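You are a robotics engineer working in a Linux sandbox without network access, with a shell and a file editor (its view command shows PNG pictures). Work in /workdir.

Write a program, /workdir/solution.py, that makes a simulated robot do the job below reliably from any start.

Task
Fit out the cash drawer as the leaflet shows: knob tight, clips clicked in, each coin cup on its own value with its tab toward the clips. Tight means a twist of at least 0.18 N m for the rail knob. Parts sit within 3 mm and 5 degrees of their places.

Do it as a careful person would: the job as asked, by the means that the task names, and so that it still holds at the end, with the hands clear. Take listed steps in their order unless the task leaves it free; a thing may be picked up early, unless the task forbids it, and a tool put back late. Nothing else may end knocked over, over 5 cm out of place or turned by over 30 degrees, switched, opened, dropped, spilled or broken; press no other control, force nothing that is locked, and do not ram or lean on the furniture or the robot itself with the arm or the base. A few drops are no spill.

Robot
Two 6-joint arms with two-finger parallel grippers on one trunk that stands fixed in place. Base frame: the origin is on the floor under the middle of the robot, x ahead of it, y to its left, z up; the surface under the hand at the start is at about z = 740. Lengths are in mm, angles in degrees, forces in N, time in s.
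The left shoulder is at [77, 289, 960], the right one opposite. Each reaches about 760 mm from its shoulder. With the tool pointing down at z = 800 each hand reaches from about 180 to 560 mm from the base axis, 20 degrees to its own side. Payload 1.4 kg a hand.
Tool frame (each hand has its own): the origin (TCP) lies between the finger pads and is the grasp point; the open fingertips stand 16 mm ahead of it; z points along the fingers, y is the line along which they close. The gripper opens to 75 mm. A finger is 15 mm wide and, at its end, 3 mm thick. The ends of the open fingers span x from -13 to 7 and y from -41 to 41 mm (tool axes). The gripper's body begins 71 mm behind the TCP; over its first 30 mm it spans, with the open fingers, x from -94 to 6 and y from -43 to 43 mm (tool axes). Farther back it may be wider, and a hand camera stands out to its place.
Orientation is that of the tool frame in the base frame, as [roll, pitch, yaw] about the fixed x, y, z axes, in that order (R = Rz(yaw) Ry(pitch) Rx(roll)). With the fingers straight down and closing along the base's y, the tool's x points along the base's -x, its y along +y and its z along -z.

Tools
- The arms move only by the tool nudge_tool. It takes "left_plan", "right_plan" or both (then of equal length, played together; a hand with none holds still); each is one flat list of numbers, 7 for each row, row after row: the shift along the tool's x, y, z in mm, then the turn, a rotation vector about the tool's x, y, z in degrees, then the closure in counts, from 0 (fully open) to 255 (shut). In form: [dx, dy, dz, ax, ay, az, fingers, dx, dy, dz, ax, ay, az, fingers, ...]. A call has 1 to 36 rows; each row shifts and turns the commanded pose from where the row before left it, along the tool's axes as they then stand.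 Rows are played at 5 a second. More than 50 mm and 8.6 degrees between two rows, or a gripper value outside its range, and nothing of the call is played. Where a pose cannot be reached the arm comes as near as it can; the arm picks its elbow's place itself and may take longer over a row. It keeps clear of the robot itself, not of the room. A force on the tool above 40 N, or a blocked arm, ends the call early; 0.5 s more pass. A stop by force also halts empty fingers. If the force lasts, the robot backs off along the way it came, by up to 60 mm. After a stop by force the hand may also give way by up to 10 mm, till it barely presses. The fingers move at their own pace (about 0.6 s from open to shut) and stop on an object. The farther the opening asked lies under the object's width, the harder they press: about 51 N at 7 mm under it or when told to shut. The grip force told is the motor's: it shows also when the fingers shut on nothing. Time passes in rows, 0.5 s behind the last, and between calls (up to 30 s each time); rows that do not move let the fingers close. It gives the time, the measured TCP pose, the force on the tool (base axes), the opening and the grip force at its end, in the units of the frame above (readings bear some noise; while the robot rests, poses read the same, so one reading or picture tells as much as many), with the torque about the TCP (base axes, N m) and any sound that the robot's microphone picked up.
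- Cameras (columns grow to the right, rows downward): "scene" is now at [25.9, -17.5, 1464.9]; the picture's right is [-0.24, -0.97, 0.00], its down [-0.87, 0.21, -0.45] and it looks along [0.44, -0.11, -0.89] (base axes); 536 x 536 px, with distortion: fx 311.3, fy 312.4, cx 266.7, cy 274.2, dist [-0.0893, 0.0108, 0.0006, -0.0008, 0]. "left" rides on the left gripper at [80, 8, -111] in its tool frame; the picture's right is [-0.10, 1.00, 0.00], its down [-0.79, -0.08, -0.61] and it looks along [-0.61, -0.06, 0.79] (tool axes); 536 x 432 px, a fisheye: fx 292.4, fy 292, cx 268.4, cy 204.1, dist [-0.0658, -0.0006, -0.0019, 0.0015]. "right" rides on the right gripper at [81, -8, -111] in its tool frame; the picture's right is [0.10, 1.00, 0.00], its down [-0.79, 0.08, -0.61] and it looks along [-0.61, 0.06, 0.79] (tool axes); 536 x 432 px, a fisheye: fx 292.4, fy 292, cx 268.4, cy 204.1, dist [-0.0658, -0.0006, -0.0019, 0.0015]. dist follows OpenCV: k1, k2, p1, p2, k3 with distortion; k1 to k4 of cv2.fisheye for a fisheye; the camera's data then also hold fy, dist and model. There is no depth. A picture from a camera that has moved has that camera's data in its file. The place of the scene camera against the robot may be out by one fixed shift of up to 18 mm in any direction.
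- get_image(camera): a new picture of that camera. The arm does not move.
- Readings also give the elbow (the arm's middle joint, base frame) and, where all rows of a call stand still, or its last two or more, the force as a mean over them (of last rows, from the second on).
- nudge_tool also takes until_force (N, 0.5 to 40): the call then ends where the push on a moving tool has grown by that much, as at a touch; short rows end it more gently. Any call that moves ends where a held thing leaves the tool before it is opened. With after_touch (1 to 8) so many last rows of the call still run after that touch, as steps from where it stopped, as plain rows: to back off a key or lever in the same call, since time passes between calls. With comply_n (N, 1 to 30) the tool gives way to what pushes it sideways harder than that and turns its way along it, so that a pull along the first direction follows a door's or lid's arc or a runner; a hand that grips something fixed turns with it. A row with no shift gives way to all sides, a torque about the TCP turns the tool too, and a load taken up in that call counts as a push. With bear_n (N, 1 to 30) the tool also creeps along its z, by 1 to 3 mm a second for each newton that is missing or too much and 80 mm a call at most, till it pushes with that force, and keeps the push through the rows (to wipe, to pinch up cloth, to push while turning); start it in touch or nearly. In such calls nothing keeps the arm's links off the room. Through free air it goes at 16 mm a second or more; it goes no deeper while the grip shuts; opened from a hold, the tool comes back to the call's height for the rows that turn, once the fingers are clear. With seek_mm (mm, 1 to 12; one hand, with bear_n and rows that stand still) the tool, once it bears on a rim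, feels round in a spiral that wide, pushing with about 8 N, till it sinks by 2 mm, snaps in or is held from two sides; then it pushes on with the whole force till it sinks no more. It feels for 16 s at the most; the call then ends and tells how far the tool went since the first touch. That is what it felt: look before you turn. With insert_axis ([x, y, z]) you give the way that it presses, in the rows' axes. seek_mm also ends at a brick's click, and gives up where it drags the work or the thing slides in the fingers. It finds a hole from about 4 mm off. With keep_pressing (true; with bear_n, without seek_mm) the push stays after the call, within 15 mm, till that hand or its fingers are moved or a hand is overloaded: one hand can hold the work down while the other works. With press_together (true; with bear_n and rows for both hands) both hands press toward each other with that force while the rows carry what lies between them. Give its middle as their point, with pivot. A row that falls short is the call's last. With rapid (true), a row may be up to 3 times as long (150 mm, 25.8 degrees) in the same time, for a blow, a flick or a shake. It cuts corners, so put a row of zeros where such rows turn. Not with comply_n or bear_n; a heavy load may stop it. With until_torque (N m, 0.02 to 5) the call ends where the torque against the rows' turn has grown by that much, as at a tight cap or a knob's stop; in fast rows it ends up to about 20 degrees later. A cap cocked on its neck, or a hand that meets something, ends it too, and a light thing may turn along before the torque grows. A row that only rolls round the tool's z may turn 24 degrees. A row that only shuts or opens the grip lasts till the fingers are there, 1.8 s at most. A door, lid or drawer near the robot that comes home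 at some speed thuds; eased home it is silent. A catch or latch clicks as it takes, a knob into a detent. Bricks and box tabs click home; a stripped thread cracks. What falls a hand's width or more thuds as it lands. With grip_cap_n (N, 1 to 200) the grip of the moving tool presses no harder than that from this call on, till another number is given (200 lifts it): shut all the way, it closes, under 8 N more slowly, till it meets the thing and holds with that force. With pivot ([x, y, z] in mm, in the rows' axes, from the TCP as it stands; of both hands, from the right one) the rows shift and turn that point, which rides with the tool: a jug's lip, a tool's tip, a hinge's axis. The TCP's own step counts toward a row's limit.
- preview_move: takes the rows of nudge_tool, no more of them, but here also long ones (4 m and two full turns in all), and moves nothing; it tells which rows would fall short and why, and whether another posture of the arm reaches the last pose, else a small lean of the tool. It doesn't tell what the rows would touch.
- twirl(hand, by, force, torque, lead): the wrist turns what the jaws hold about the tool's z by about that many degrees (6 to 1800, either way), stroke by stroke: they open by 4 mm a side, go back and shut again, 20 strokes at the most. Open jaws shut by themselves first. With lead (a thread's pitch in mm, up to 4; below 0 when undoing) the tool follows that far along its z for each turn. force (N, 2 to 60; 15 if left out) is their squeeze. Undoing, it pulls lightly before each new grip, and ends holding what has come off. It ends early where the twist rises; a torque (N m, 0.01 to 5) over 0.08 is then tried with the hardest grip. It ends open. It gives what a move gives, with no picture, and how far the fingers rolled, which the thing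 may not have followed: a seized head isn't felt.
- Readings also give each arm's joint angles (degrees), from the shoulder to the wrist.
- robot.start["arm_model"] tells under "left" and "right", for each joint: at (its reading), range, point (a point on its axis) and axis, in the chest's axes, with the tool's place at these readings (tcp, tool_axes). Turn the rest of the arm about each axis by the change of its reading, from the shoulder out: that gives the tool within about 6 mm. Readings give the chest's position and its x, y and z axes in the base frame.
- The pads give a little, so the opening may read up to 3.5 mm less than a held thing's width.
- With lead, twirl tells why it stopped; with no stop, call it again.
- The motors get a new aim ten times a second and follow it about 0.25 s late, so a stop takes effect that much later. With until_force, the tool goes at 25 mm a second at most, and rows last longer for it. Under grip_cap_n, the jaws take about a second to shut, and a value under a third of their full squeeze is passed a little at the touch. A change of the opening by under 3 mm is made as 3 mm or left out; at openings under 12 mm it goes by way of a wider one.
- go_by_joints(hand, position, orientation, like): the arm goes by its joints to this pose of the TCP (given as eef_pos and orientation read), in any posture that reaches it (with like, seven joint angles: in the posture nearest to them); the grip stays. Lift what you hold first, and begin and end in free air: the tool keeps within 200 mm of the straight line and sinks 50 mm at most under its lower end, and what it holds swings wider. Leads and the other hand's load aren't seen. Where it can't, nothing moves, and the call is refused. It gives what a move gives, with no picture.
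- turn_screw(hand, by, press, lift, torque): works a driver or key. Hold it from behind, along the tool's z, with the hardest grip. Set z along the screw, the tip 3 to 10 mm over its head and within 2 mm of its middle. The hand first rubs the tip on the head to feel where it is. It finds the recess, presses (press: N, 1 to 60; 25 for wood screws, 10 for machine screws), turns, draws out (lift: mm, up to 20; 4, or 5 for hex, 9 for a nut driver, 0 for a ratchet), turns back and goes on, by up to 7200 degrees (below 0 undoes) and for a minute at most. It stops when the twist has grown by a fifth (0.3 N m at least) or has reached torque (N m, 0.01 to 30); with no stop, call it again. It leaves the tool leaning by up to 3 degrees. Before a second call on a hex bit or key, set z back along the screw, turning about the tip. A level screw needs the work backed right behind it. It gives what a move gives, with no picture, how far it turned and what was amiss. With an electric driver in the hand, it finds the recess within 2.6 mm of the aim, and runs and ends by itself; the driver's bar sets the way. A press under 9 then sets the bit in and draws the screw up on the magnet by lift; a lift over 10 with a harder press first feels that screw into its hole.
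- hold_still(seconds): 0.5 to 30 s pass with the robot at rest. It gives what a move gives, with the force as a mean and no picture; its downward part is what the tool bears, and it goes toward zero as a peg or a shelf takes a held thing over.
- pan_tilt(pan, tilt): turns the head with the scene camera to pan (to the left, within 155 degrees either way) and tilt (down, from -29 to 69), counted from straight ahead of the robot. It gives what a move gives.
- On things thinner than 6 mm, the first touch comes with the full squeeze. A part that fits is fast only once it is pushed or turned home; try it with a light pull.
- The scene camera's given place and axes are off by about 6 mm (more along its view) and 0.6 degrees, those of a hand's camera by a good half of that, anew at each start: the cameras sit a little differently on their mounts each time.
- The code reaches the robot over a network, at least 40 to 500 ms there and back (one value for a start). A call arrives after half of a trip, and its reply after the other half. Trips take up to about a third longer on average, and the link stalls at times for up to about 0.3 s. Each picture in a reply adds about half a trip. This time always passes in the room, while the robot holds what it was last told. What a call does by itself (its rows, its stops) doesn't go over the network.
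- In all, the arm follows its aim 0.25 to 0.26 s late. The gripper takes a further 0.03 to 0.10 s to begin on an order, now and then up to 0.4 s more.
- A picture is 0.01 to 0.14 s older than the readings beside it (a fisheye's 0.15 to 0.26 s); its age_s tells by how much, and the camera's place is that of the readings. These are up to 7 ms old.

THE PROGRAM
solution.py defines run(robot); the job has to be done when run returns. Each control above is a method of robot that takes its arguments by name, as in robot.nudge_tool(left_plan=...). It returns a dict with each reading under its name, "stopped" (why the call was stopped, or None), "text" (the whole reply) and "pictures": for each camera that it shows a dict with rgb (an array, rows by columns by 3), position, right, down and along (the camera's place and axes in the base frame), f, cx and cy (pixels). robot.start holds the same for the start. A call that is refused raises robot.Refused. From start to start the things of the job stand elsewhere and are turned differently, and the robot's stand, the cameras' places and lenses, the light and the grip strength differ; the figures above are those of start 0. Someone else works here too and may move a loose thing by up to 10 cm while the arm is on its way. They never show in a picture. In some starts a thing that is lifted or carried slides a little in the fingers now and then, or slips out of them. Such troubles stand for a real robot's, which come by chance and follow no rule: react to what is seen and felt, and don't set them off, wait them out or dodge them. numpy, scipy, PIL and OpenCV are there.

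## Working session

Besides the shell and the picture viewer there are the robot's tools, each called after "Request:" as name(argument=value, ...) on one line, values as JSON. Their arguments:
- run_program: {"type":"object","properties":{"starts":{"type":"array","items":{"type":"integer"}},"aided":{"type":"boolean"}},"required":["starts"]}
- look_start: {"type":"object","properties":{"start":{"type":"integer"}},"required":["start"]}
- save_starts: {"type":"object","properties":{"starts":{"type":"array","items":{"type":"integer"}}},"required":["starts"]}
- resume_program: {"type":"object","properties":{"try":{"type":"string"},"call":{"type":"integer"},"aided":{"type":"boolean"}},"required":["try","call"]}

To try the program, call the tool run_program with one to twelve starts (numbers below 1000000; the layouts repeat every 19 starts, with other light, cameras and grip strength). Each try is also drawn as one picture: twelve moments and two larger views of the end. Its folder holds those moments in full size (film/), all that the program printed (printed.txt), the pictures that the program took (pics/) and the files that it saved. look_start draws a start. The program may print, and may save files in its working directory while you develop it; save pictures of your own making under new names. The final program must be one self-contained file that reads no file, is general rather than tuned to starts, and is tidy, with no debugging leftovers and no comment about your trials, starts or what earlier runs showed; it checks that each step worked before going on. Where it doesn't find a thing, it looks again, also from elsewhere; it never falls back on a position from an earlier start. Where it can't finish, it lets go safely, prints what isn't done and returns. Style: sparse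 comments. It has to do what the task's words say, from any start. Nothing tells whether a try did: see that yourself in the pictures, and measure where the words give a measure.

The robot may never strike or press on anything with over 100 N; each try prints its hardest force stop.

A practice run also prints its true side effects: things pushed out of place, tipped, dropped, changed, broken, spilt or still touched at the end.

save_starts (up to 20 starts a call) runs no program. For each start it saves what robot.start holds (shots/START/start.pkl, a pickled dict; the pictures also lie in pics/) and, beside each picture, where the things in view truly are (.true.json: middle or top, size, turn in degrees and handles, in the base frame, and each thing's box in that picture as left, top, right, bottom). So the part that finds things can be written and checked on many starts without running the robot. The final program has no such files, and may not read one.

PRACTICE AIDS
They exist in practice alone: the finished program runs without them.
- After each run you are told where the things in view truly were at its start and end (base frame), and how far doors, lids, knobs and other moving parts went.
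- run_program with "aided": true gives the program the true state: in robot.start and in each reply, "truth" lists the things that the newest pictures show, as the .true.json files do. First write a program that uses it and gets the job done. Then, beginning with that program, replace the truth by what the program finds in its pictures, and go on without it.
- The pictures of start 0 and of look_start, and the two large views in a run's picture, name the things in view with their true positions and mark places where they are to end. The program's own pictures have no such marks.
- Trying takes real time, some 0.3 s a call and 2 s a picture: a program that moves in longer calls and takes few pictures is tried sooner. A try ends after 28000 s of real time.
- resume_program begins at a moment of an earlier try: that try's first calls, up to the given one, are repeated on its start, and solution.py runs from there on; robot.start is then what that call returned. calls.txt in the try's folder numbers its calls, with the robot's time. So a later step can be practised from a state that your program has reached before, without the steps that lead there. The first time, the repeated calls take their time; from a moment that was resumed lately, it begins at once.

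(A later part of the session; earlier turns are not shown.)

```bash
cd /workdir && cat dev/m0.py dev/m1.py dev/p0.py
```

```text
# The station's frame lies on the mat under the drawer, with x toward the clips and y to the left.
TABLE, FLOOR, LEDGE, RAIL_TOP, RAIL_X, STUD_TOP = -14.0, 4.3, 43.3, 53.3, 114.5, 63.1
MAT = (-162.5, 162.5, -427.5, 427.5)
COLUMNS = (112.5, 37.5, -37.5, -112.5)
HOLDER_SOCKETS = (212, 256, 300, 344)
CUP_ROWS = ((-52.3, ("white", "grey", "red", "blue")), (-103.4, ("orange", "green", "yellow", "purple")))


def circle(x, y, z, r):
    return [(x + r * math.cos(a), y + r * math.sin(a), z) for a in np.arange(12) * math.pi / 6]


def square(x, y, z, r):
    return [(x - r, y - r, z), (x + r, y - r, z), (x + r, y + r, z), (x - r, y + r, z)]


def make_board():
    m = Model().box(-230, 480, -720, 720, -40, TABLE, "table", False)
    m.box(*MAT, -1, 0, "mat").box(*MAT, TABLE, -1, "wood", False)
    for s in (1, -1):
        m.box(-10.7, 10.7, s * 154.6, s * 162.6, 0, 7.3, "wood")
        for x, out in ((-136.3, -1), (132.7, 1)):
            m.box(x, x + 8 * out, s * 132.8, s * 162.6, 0, 7.3, "wood")
            m.box(x, x - 21.8 * out, s * 154.6, s * 162.6, 0, 7.3, "wood")
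        m.box(s * 70, s * 80, 382, 418, 0, 8, "wood")
        for y in (215, 255, 295):
            for x in (-129.7, -39.5):
                m.box(x - 5.7, x + 5.7, y + s * 2.5, y + s * 8.8, 0, 10.5, "wood")
    m.box(-144.3, -136.3, -10.7, 10.7, 0, 7.3, "wood").box(123.5, 147.5, 196, 360, 0, 47, "wood")
    for y in HOLDER_SOCKETS:
        m.outline(square(135.5, y, 47, 5.9), Z, "hole")
    return m.done()


def make_drawer():
    m = Model().box(-128, 131.9, -153.8, 153.8, 0, FLOOR, "drawer").box(-135.5, -128, -153.4, 153.4, 0, 45.1, "front")
    m.box(-27.7, -25.1, -150.1, 150.1, FLOOR, 37.3, "drawer").box(104.2, 131.9, -150.1, 150.1, FLOOR, LEDGE, "drawer")
    m.box(-78.9, -76.9, -150.1, 150.1, FLOOR, 11.1, "drawer")
    for s in (1, -1):
        m.box(-128, 131.9, s * 150.1, s * 153.8, FLOOR, LEDGE, "drawer")
        for y0, y1 in ((2.7, 72.3), (77.7, 150.1)):
            m.box(-25.1, -19, s * y0, s * y1, FLOOR, 37.3, "drawer").box(98.2, 104.2, s * y0, s * y1, FLOOR, LEDGE, "drawer")
        m.rod((RAIL_X, s * 141, LEDGE), (RAIL_X, s * 141, 51.8), 2.3, "steel")
    for y in (-75, 0, 75):
        m.box(-128, -27.7, y - 1, y + 1, FLOOR, 11.1, "drawer")
    m.rod((RAIL_X, 0, LEDGE), (RAIL_X, 0, STUD_TOP), 3, "steel")
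    for row, x in zip(LABELS, (0.3, -52.2, -103.3)):
        for text, y in zip(row, COLUMNS):
            write(m, text, x, y, FLOOR, {3: 15.4, 4: 13.1}.get(len(text), 18.45), "print")
    return m.done()


def make_rail():
    m = Model().box(-149.6, 149.6, -13.9, 13.9, 0, 10, "steel")
    for x in COLUMNS:
        m.outline(square(x, 0, 10, 5.2), Z, "hole").outline(square(x, 0, 0, 5.2)[::-1], -Z, "hole")
    for x in (-140.9, 0, 140.9):
        m.outline(circle(x, 0, 10, 3.4), Z, "hole").outline(circle(x, 0, 0, 3.4)[::-1], -Z, "hole")
    return m.done()


def make_knob():
    m = Model().rod((0, 0, 0), (0, 0, 12.3), 7.8, "knob", 16).rod((0, 0, 12.3), (0, 0, 25.8), 13, "knob", 20)
    return m.outline(circle(0, 0, 25.8, 3), Z, "hole").outline(circle(0, 0, 0, 3)[::-1], -Z, "hole").done()


def make_clip():
    m = Model().box(-10.6, 10.6, -8.45, 8.45, 0.6, 17.4, "clip").box(-4.85, 4.85, -4.85, 4.85, -8, 0.6, "clip")
    for y in (6, -6):
        m.rod((-10.6, y, 10.3), (-26.1, y, 10.3), 0.95, "steel", 8).rod((-26.1, y, 10.3), (-78.3, y, -40), 0.95, "steel", 8)
    return m.rod((-78.3, -10.4, -40), (-78.3, 10.4, -40), 4.95, "clip").done()


def make_cup(paint):
    def ring(inset, r, z):
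        return [(sx * (23.05 - inset - r) + r * math.cos(a), sy * (35.2 - inset - r) + r * math.sin(a), z)
                for k, (sx, sy) in enumerate(((1, 1), (-1, 1), (-1, -1), (1, -1)))
                for a in np.radians(90 * k + np.array([0, 45, 90]))]

    m = Model().loft(ring(3.5, 1.4, 0), ring(3.3, 1.4, 4), paint)
    lower, upper = (ring(1, 3, 0), ring(3.5, 1.4, 0)), (ring(0, 3, 29.5), ring(2.5, 1.4, 29.5))
    for k in range(12):
        m.loft(*([outer[k - 1], outer[k], inner[k], inner[k - 1]] for outer, inner in (lower, upper)), paint)
    return m.box(19.6, 23.15, -15.8, 15.8, 29.5, 51.5, paint).done()


def make_leaflet():
    foot = np.array([(0, -210, 0), (0, 210, 0), (3, 210, 0), (3, -210, 0)], float)
    return Model().loft(foot, foot + (142, 0, 266), "paper").done(10)


FINGER = ((16, -6.5, 5.05, 3.9), (-14, -28.5, 7.55, 7.4), (-52.5, -47.5, 10.75, 19.9), (-62, -58, 11.55, 22))


@functools.cache
def make_hand(gap):
    m = Model()
    for s in (1, -1):
        cuts = [[(x, s * (gap / 2 + y), z) for x, y in ((x0, 0.9), (x1, 0.9), (x1, t), (x0, t))] for z, x0, x1, t in FINGER]
        for lower, upper in zip(cuts, cuts[1:]):
            m.loft(lower, upper, "hand")
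    m.box(-94, 14, -gap / 2 - 26, gap / 2 + 26, -80, -57, "hand", False).box(-94, 8, -54, 54, -105, -70, "hand", False)
    return m.box(-80, -8, -36, 36, -230, -100, "hand", False).done()


def make_finger(side):
    m = Model()
    cuts = [[(x, side * y, z) for x, y in ((x0, 0), (x1, 0), (x1, t), (x0, t))] for z, x0, x1, t in FINGER]
    for lower, upper in zip(cuts, cuts[1:]):
        m.loft(lower, upper, "hand")
    return m.done()


def make_palm():
    """Body, camera and wrist, with some room to spare."""
    m = Model().box(-96, 11, -46, 46, -102, -66, "hand").box(-10, 85, -17, 17, -134, -116, "hand")
    m.rod((88, -21, -121), (88, 21, -121), 18, "hand", 8).rod((-44, 0, -100), (-44, 0, -150), 36, "hand", 8)
    return m.rod((-44, 0, -150), (-44, 0, -215), 60, "hand", 8).done(8)


FINGERS, PALM = (make_finger(1), make_finger(-1)), make_palm()


def hand_at(W, gap):
    return [(FINGERS[0], shifted(W, W[:3, 1] * gap / 2)), (FINGERS[1], shifted(W, -W[:3, 1] * gap / 2)), (PALM, W)]


BOARD, DRAWER, LEAFLET = make_board(), make_drawer(), make_leaflet()
HERE = np.eye(4)


class Part:
    """A kind of loose part: its model, the solids that show its colour, the ways it can lie and a fee for laying it so."""

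    def __init__(self, kind, model, paint, rests, fees, turns, hulls=None, mass=None):
        self.kind, self.model, self.paint, self.rests, self.turns = kind, model, paint, rests, turns
        self.stands = [(rest, fee) for rest, fee in zip(rests, fees) if fee is not None]
        hulls = hulls or [corners for _, corners, its in model.solids if its == PAINT[paint]]
        self.hulls = sorted(hulls, key=lambda corners: -np.ptp(corners, axis=0).prod())
        self.anchor = (self.hulls[0].min(0) + self.hulls[0].max(0)) / 2
        self.mass = self.anchor if mass is None else np.array(mass, float)


def cup_part(paint):
    model = make_cup(paint)
    body = np.vstack([corners for _, corners, _ in model.solids[1:-1]])
    rests = [np.eye(3), ry(90), ry(-90), rx(90), rx(-90), ry(-153)]
    return Part("cup", model, paint, rests, (0, 3, 3), 360, [np.unique(body, axis=0), model.solids[-1][1]])


DIVIDER = Part("divider", Model().box(-64, 64, -1.95, 1.95, 0, 39, "divider").done(), "divider", [np.eye(3), rx(90)], (None, 0), 180)
RAIL = Part("rail", make_rail(), "steel", [np.eye(3), rx(90)], (0,), 180)
KNOB = Part("knob", make_knob(), "knob", [np.eye(3), rx(180), rx(90), rx(70)], (0, 3, 2), 360, mass=(0, 0, 16))
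CLIP = Part("clip", make_clip(), "clip", [rx(90.7), rx(-90.7), ry(24.3), rx(180)], (0, 0, 0), 360, mass=(-25, 0, -5))
CUPS = {paint: cup_part(paint) for _, paints in CUP_ROWS for paint in paints}
HOMES = {DIVIDER: [pose((-85, y, 0)) for y in (215, 255, 295)], RAIL: [pose((0, 400, 8))],
         CLIP: [pose((135.4, y, 47.7), ry(-2.1)) for y in HOLDER_SOCKETS]}


class Thing:
    """One loose part: where it is believed to be, whether a hand's camera has seen it there, whether it is fitted."""

    def __init__(self, part, name, T=None):
        self.part, self.name, self.T = part, name, T
        self.sure = self.done = self.fast = False

    @property
    def body(self):
        return self.part.model, self.T

    @property
    def at_home(self):
        return any(max(difference(self.part, self.T, home)) < 5 for home in HOMES.get(self.part, ()))

    @property
    def centre(self):
        return apply(self.T, self.part.model.middle)


def plan_view(view, T, z, xs, ys):
    """The picture as it lies on the plane z of the frame T."""
    grid = np.stack(np.meshgrid(xs, ys, indexing="ij") + (np.full((len(xs), len(ys)), z),), -1)
    uv = view.project(apply(T, grid)).astype(np.float32)
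    return cv2.remap(view.smooth, uv, None, cv2.INTER_LINEAR, borderMode=cv2.BORDER_REPLICATE)


def find_station(view, height):
    """Fit of the board and the drawer to a picture of the scene camera; height is the mat's, roughly."""
    def features(rgb):
        logs = np.log(np.asarray(rgb, np.float32) + 8)
        return np.stack([np.clip(logs[..., 2] - logs[..., 0], -0.8, 0.6), 0.6 * logs[..., 1]], -1)

    xs, ys = np.arange(-200, 201, 8.0), np.arange(-470, 471, 8.0)
    x, y = np.meshgrid(xs, ys, indexing="ij")
    paint = np.where((np.abs(x) < MAT[1]) & (y > MAT[2]) & (y < MAT[3]), PAINT["mat"], PAINT["table"])
    paint[(np.abs(x) < 133) & (np.abs(y) < 154)] = PAINT["drawer"]
    pattern, found = features(COLOURS[paint]), []
    for yaw in range(-40, 41, 5):
        T = pose((430, 0, height), rz(yaw))
        picture = features(plan_view(view, T, 0, np.arange(-480, 481, 8.0), np.arange(-790, 791, 8.0)))
        _, score, _, (column, row) = cv2.minMaxLoc(cv2.matchTemplate(picture, pattern, cv2.TM_CCOEFF_NORMED))
        found.append((score, T @ pose((8 * row - 280, 8 * column - 320, 0))))
    fits = []
    for _, T in sorted(found, key=lambda f: -f[0])[:2]:
        for root in (spread((9, 9, 14), (0.7, 0.7, 2.5)), spread((4, 4, 8), 0.6)):
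            fit = Fit([(view, [])], [(BOARD, T), (DRAWER, T)], T[:3, 3], root)
            T = fit.T
        fits.append(fit)
    return max(fits, key=lambda f: f.support)


def pixel_grid(view, step):
    return np.stack(np.meshgrid(np.arange(0.0, view.width, step), np.arange(0.0, view.height, step)), -1)


def balance(view, bodies, gain):
    """Gives the view colour-true pictures by the mat's known colour; gain serves if the mat is hardly seen."""
    uv = pixel_grid(view, 9).reshape(-1, 2)
    uv = uv[view.inside(uv, 8)]
    soft = cv2.GaussianBlur(view.smooth, (0, 0), 0.8)
    on_mat = uv[cast(bodies, view.T[:3, 3], view.rays(uv))[1] == PAINT["mat"]].astype(int)
    colours = soft[on_mat[:, 1], on_mat[:, 0]] + 1
    if len(colours) > 50:
        usual = np.median(colours / colours[:, 1:2], 0)
        colours = colours[np.abs(np.log(colours / colours[:, 1:2] / usual)).max(1) < 0.07]
    if len(colours) > 40:
        gain = COLOURS[PAINT["mat"]] / np.median(colours / colours[:, 1:2], 0) / np.percentile(colours[:, 1], 65)
    logs = np.log(soft * gain.astype(np.float32) + 10)
    red, blue = logs[..., 0] - logs[..., 1], logs[..., 2] - logs[..., 1]
    view.hue, view.chroma = np.degrees(np.arctan2(blue, red)), np.hypot(red, blue)
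    view.light = logs[..., 1] - math.log(COLOURS[PAINT["mat"], 1] + 10)
    return gain


# Hue, its tolerance and the least chroma, in the plane of log(red / green) and log(blue / green).
HUES = {"red": (2, 24, 0.32), "knob": (2, 24, 0.32), "purple": (68, 26, 0.3), "blue": (128, 22, 0.38),
        "clip": (130, 22, 0.36), "green": (-147, 35, 0.25), "yellow": (-84, 12, 0.42), "orange": (-44, 15, 0.5)}
SHADES = {"white": (-0.25, 2.0), "grey": (-1.2, 0.15), "divider": (-0.7, 0.8), "steel": (-0.8, 2.0)}


def likeness(view, paint):
    """From -1 to 1 for each pixel: how much it looks like that paint."""
    if paint in HUES:
        hue, width, least = HUES[paint]
        like = np.minimum((width - np.abs(wrap(view.hue - hue))) / 5, (view.chroma - least) / 0.08)
    else:
        low, high = SHADES[paint]
        along = view.chroma * np.cos(np.radians(view.hue - 130))
        like = np.minimum(np.minimum((0.115 - along) / 0.04, (0.22 - view.chroma) / 0.06),
                          np.minimum(view.light - low, high - view.light) / 0.15)
    return np.clip(like, -1, 1).astype(np.float32)


def find_leaflet(view, others):
    def rim(out):
        side = [(t, s * (210 + out)) for t in np.linspace(0.1, 0.9, 6) for s in (1, -1)]
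        foot = [(-out / 300, y) for y in np.linspace(-190, 190, 12)]
        return np.array([(142 * t, y, 266 * t) for t, y in side + foot])

    like, found = likeness(view, "white"), []
    places = np.stack(np.meshgrid(np.arange(170, 400, 6.0), np.arange(-240, 241, 10.0), TABLE), -1).reshape(-1, 1, 3)
    for yaw in range(-24, 25, 3):
        uv = view.project(places + np.vstack([rim(-10), rim(10)]) @ rz(yaw).T).astype(np.float32)
        scores = cv2.remap(like, uv, None, cv2.INTER_LINEAR) @ np.repeat((1, -1), 24) / 48
        found.append((scores.max(), pose(places[scores.argmax(), 0], rz(yaw))))
    score, T = max(found, key=lambda f: f[0])
    if score > 0.3:
        return Fit([(view, others)], [(LEAFLET, T)], T[:3, 3], spread((4, 5, 0.01), (0.01, 2, 1.5))).T


class Relief:
    """Heights of what loose parts can lie on."""

    def __init__(self, bodies):
        self.heights = np.full((350, 750), TABLE, np.float32)
        solids = [apply(T, corners) for model, T in bodies for _, corners, _ in model.solids]
        for corners in sorted(solids, key=lambda c: c[:, 2].max()):
            hull = cv2.convexHull(np.round((corners[:, 1::-1] + (750, 300)) * 8).astype(np.int32))
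            cv2.fillConvexPoly(self.heights, hull, float(corners[:, 2].max()), shift=4)
        self.heights = np.minimum(self.heights, cv2.erode(self.heights, np.ones((2, 2))) + 40)
        self.feet = cv2.erode(self.heights, np.ones((5, 5)))

    def at(self, P, lenient=False):
        """Lenient: points that stick in a step's side count as beside it."""
        cell = np.clip(np.round((P[..., :2] + (300, 750)) / 2).astype(int), 0, (349, 749))
        heights, feet = (z[cell[..., 0], cell[..., 1]] for z in (self.heights, self.feet))
        return np.where(lenient & (heights - P[..., 2] > 5), feet, heights)

    def settle(self, part, T, eye):
        """The pose in which the part comes to rest from T, kept on the line of sight."""
        for _ in range(5):
            P, mass = apply(T, part.model.points), apply(T, part.mass)
            lifts = np.c_[np.ones(len(P)), P[:, 1] - mass[1], mass[0] - P[:, 0]]
            up, *tilt = linprog(X, -lifts, P[:, 2] - self.at(P, True), bounds=[(None, None)] + [(-0.12, 0.12)] * 2).x
            sight = unit(mass - eye)
            T = twist(np.r_[sight * up / min(sight[2], -0.3), np.degrees(tilt), 0], mass) @ T
            if abs(up) < 0.3 and np.abs(tilt).max() < 0.01:
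                break
        return T

    def on_ray(self, part, R, origin, ray):
        """Poses, turned by R with the anchor on the ray, that stand on the ground or on what juts from it."""
        points = (part.model.points[::max(1, len(part.model.points) // 120)] - part.anchor) @ R.T
        low = ((part.model.corners - part.anchor) @ R.T)[:, 2].min()
        levels = np.array([TABLE, 0.0, FLOOR, 11.0, 37.3, LEDGE, RAIL_TOP])
        places = origin + ray * (levels[:, None] - low - origin[2]) / min(ray[2], -0.05)
        sunk = self.at(places[:, None] + points) - (places[:, None] + points)[..., 2]
        stands = (sunk.max(1) > -2) & ((sunk > 3).mean(1) < np.where(levels < 1, 0.3, 0.12))
        return [pose(p - R @ part.anchor, R) for p in places[stands]]


def silhouette(view, part, T, corner, scale, shape):
    mask = np.zeros(shape, np.uint8)
    for hull in part.hulls:
        uv = (view.project(apply(T, hull)) - corner) * scale
        cv2.fillConvexPoly(mask, cv2.convexHull(np.round(np.clip(uv, -3000, 3000) * 16).astype(np.int32)), 1, shift=4)
    return mask


def appearance(view, part, T, others):
    """How well the part's colour fills its outline, how ill its shading suits its faces, and the share in sight."""
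    uv = view.project(apply(T, np.vstack(part.hulls)))
    corner, size = uv.min(0), np.minimum(np.ptp(uv, axis=0), 900)
    scale = min(1.0, 60 / size.max())
    corner, shape = np.round(corner - 6 / scale), tuple((size[::-1] * scale + 12).astype(int))
    inner = silhouette(view, part, T, corner, scale, shape)
    outer = cv2.dilate(inner, np.ones((7, 7))) - cv2.dilate(inner, np.ones((3, 3)))
    rows, columns = np.nonzero(inner + outer)
    uv, own = np.round(np.c_[columns, rows] / scale + corner), inner[rows, columns] > 0
    eye, rays = view.T[:3, 3], view.rays(uv)
    depth, paint, _ = cast(others, eye, rays)
    its, its_paint, normal = cast([(part.model, T)], eye, rays)
    around = ~own
    own &= its_paint == PAINT[part.paint]
    seen = own & view.inside(uv) & (depth > its - 4)
    around &= view.inside(uv) & (paint != PAINT["hand"]) & ~akin(paint, part.paint)
    if seen.sum() < 8:
        return 0.0, 1.0, 0.0
    at = np.clip(uv[:, 1], 0, view.height - 1).astype(int), np.clip(uv[:, 0], 0, view.width - 1).astype(int)
    like = likeness(view, part.paint)[at] / 2 + 0.5
    local = apply(inv(T), eye + rays[seen] * its[seen, None])
    hollow = (part.kind == "cup") & (np.abs(local[:, 0]) < 21) & (np.abs(local[:, 1]) < 33.2) & (local[:, 2] > 3)
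    n = normal[seen]
    causes = np.c_[n[:, 2], -1.0 * hollow * (local[:, 2] < 29), n[:, :2], -n[:, :2], np.ones(len(n)), -np.ones(len(n))]
    light = np.log(view.smooth[at][seen].max(1) + 10)
    blotchy = np.abs(causes @ nnls(causes, light, maxiter=500)[0] - light).mean()
    return float(like[seen].mean() - like[around].sum() / max(outer.sum(), 1)), float(blotchy), seen.sum() / own.sum()


def akin(paints, paint):
    for family in (("red", "knob"), ("blue", "clip"), ("white", "grey", "divider", "steel", "front", "paper", "drawer", "hand")):
        if paint in family:
            return np.isin(paints, [PAINT[name] for name in family])
    return paints == PAINT[paint]


class Sighting:
    """A part fitted to a view from a guess of its pose."""

    def __init__(self, view, part, T, others, root, pivot=None):
        pivot = apply(T, part.model.middle) if pivot is None else pivot
        self.fit = Fit([(view, others)], [(part.model, T)], pivot, root, True, 2, 3.0)
        self.part, self.T = part, self.fit.T
        self.colour, self.blotchy, self.share = appearance(view, part, self.T, others)
        self.score = (self.fit.support + 0.7 * self.colour - self.blotchy * (0.5 if part is CLIP else 1)) / 1.4
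        self.score *= min(1.0, self.fit.seen / 25) * min(1.0, 0.75 + self.share / 2)

    @property
    def rank(self):
        return self.score + 0.07 * (self.part.kind == "cup" and self.T[2, 2] > 0.8)


def track(view, part, T, others):
    """The part's free fit near T, repeated while it gets better."""
    best = Sighting(view, part, T, others, spread(2, 2.5))
    for _ in range(3):
        again = Sighting(view, part, best.T, others, spread(2, 2.5)) if best.score < 0.8 else best
        if again.score < best.score + 0.015:
            break
        best = again
    return best


def grounded(view, sighting, others, relief):
    """The sighting brought to rest on what lies under it; it counts less if the picture doesn't agree with that."""
    part, T = sighting.part, sighting.T
    for home in HOMES.get(part, ()):
        if max(difference(part, T, home)) < 7:
            home = home if T[:3, 0] @ home[:3, 0] > 0 else home @ pose(R=rz(180))
            return Sighting(view, part, home, others, spread((1.5, 1, 0.3), (0.7, 0.5, 1)))
    rest = relief.settle(part, T, view.T[:3, 3])
    if max(difference(part, T, rest)) < 28:
        rested = Sighting(view, part, rest, others, spread((1.5, 1.5, 0.5), (0.7, 0.7, 2)))
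        if rested.score > sighting.score - 0.06:
            return rested
    sighting.score -= 0.06 + min(0.1, difference(part, T, rest)[0] / 100)
    return sighting


def blobs(view, part, others, near=None, within=1e4):
    """Middles of the patches of the part's colour that known things don't account for, largest first."""
    like = likeness(view, part.paint)
    grid = pixel_grid(view, 3)
    rays = view.rays(grid.reshape(-1, 2))
    eye = view.T[:3, 3]
    depth, paint, _ = cast(others, eye, rays)
    hit = eye + rays * depth[:, None]
    astray = (depth > 2000) | (hit[:, 0] > 340) | (np.abs(hit[:, 1]) > 640) | ~view.inside(grid.reshape(-1, 2))
    astray |= np.isin(paint, (PAINT["hand"], PAINT["paper"]))
    known = akin(paint, part.paint) & ((paint != PAINT["drawer"]) | (part.paint != "white"))

    def spread_out(mask, by):
        mask = cv2.resize(mask.reshape(grid.shape[:2]).astype(np.uint8), None, fx=3, fy=3, interpolation=cv2.INTER_NEAREST)
        return cv2.dilate(np.roll(mask, (-1, -1), (0, 1)), np.ones((by, by)))[:view.height, :view.width] > 0

    like[spread_out(astray | known, 5 if view.fisheye else 3)] = 0
    high = spread_out(hit[:, 2] > 22, 1)
    like[high] = np.maximum(like[high], 0)
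    mask = (like > 0.2).astype(np.uint8)
    if part.paint in SHADES:
        mask = cv2.morphologyEx(mask, cv2.MORPH_OPEN, np.ones((5, 5) if view.fisheye else (3, 3)))
    mask = cv2.morphologyEx(mask, cv2.MORPH_CLOSE, np.ones((3, 3)))
    _, _, stats, middles = cv2.connectedComponentsWithStats(mask)
    face = np.prod(np.sort(np.ptp(part.hulls[0], axis=0))[1:])
    found = []
    for area, uv in zip(stats[1:, 4], middles[1:]):
        spot = view.at_height(uv, 12.0)
        share = area * (np.linalg.norm(spot - eye) / view.f[0]) ** 2 / face
        if share > 0.15 and area > 5 and (near is None or np.linalg.norm(spot[:2] - near[:2]) < within):
            found.append((abs(math.log(share / 1.5)), uv))
    return like, [uv for _, uv in sorted(found, key=lambda f: f[0])]


def guesses(view, part, like, uv, relief, turns):
    """Poses near the pixel uv whose outline best covers the part's colour, best first."""
    eye, ray = view.T[:3, 3], view.rays(uv)
    size = np.linalg.norm(part.model.corners - part.anchor, axis=1).max()
    per_mm = view.f[0] / np.linalg.norm(view.at_height(uv, 25.0) - eye) * 1.15
    scale = min(1.0, (55 if part.kind == "clip" else 36) / (size * per_mm))
    half = int(size * per_mm * scale) + 2
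    slip = int(np.ptp(part.hulls[0], axis=0).max() * 0.4 * per_mm * scale) + 1
    origin = uv * scale - half - slip
    patch = cv2.warpAffine(cv2.GaussianBlur(like, (0, 0), 0.4 / scale), np.array([[scale, 0, -origin[0]], [0, scale, -origin[1]]]), (2 * (half + slip) + 1,) * 2)
    found = []
    for R in turns:
        for T in relief.on_ray(part, R, eye, ray):
            mask = silhouette(view, part, T, uv - half / scale, scale, (2 * half + 1,) * 2).astype(np.float32)
            _, score, _, at = cv2.minMaxLoc(cv2.matchTemplate(patch, mask, cv2.TM_CCORR))
            anchor = apply(T, part.anchor)
            found.append((score, shifted(T, view.at_height(uv + (np.array(at) - slip) / scale, anchor[2]) - anchor)))
    return sorted(found, key=lambda f: -f[0])


def difference(part, A, B):
    """Distance and angle between two poses of a part, leaving out the turns that change nothing."""
    apart = float(np.linalg.norm(apply(A, part.model.middle) - apply(B, part.model.middle)))
    if part.kind == "knob":
        return apart, math.degrees(math.acos(np.clip(A[:3, 2] @ B[:3, 2], -1, 1)))
    if part.turns == 180:
        return apart, math.degrees(math.acos(min(1.0, np.abs((A[:3, :2] * B[:3, :2]).sum(0)).min())))
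    return apart, gap_between(A, B)[1]


def lying_poses(view, part, like, uv, relief, thorough):
    """Likely poses of a part seen at the pixel uv, each with a bonus for being usual."""
    spot, leans = view.at_height(uv, 12.0), [np.eye(3)]
    yaws = np.arange(0, part.turns, {"knob": 30, "cup": 15}.get(part.kind, 7.5))
    for axis, edge, out in ((0, MAT[1], Y), (0, MAT[0], -Y), (1, MAT[2], X), (1, MAT[3], -X)):
        if part.kind == "cup" and abs(spot[axis] - edge) < 50:
            leans.append(rot(out * 19))
    if thorough:
        leans += [rot(rz(a) @ X * b) for a in range(0, 360, 60) for b in (20, 40)]
    lists = []
    for rest in part.rests:
        turns = yaws[:1] if part.kind == "knob" and abs(rest[2, 2]) > 0.9 else yaws
        lists.append(guesses(view, part, like, uv, relief, [lean @ rz(yaw) @ rest for lean in leans for yaw in turns]))
    most = max([ranked[0][0] for ranked in lists if ranked], default=0)
    for index, ranked in enumerate(lists):
        usual, tried = index == 0 and part.kind != "clip", []
        for fill, T in ranked[:40]:
            room = len(tried) < (4 if usual or thorough else 2)
            if room and fill > (0.7 if usual else 0.85) * most and all(max(difference(part, T, U)) > 14 for U in tried):
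                tried.append(T)
                yield T, 0.05 * usual


def spanning_poses(view, head, rollers, relief):
    """Poses of a clip with its head at one pixel and its roller at one of some others."""
    def places(uv, up):
        spots = [view.at_height(uv, level + up) for level in (TABLE, 0.0, FLOOR, 11.0, LEDGE, RAIL_TOP)]
        return [p for p in spots if any(abs(relief.at(p + 7 * e) + up - p[2]) < 2 for e in (X, -X, Y, -Y))]

    def frame(axis, beside):
        across = unit(np.cross(beside, axis))
        return np.c_[axis, across, np.cross(axis, across)]

    span = CLIP.hulls[1].mean(0) - CLIP.anchor
    pairs = [(abs(np.linalg.norm(b - a) - np.linalg.norm(span)), k, a, b)
             for k, roller in enumerate(rollers) for a in places(head, 12.0) for b in places(roller, 8.0)]
    tried = set()
    for wrong, k, a, b in sorted(pairs, key=lambda p: p[0]):
        if wrong < 14 and k not in tried and len(tried) < 2:
            tried.add(k)
            for roll in range(0, 360, 30):
                R = frame(unit(b - a), Z) @ rx(roll) @ frame(unit(span), Y).T
                yield pose((a + b) / 2 - R @ (CLIP.anchor + span / 2), R), 0.0


def detect(view, part, others, relief, near=None, within=1e4, thorough=False):
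    """Sightings of the part in a view, one for each patch of its colour, best first."""
    like, spots = blobs(view, part, others, near, within)
    found = []
    for uv in spots[:6 if part.kind == "clip" else 3]:
        pixel = view.f[0] / np.linalg.norm(view.at_height(uv, 12.0) - view.T[:3, 3])
        taken = [view.project(apply(s.T, hull.mean(0))) for s in found if s.score > 0.6 for hull in part.hulls]
        if any(np.linalg.norm(at - uv) < 10 * pixel for at in taken):
            continue
        sources = [lying_poses(view, part, like, uv, relief, thorough)]
        if part is CLIP:
            sources.insert(0, spanning_poses(view, uv, spots, relief))
        best = []
        for source in sources:
            if not best or best[0].score < 0.72:
                root = spread((2.5, 2.5, 3), (3.5, 3.5, 5))
                tried = [(Sighting(view, part, T, others, root), bonus) for T, bonus in source]
                tried = [s for s, _ in sorted(tried, key=lambda t: -t[0].score - t[1])]
                tried = [s for k, s in enumerate(tried[:4]) if s.score > tried[0].score - 0.1
                         and all(max(difference(part, s.T, before.T)) > 6 for before in tried[:k])]
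                best += [grounded(view, track(view, part, s.T, others), others, relief) for s in tried]
                best.sort(key=lambda s: -s.rank)
        found += best[:1]
    return sorted(found, key=lambda s: -s.score)
```

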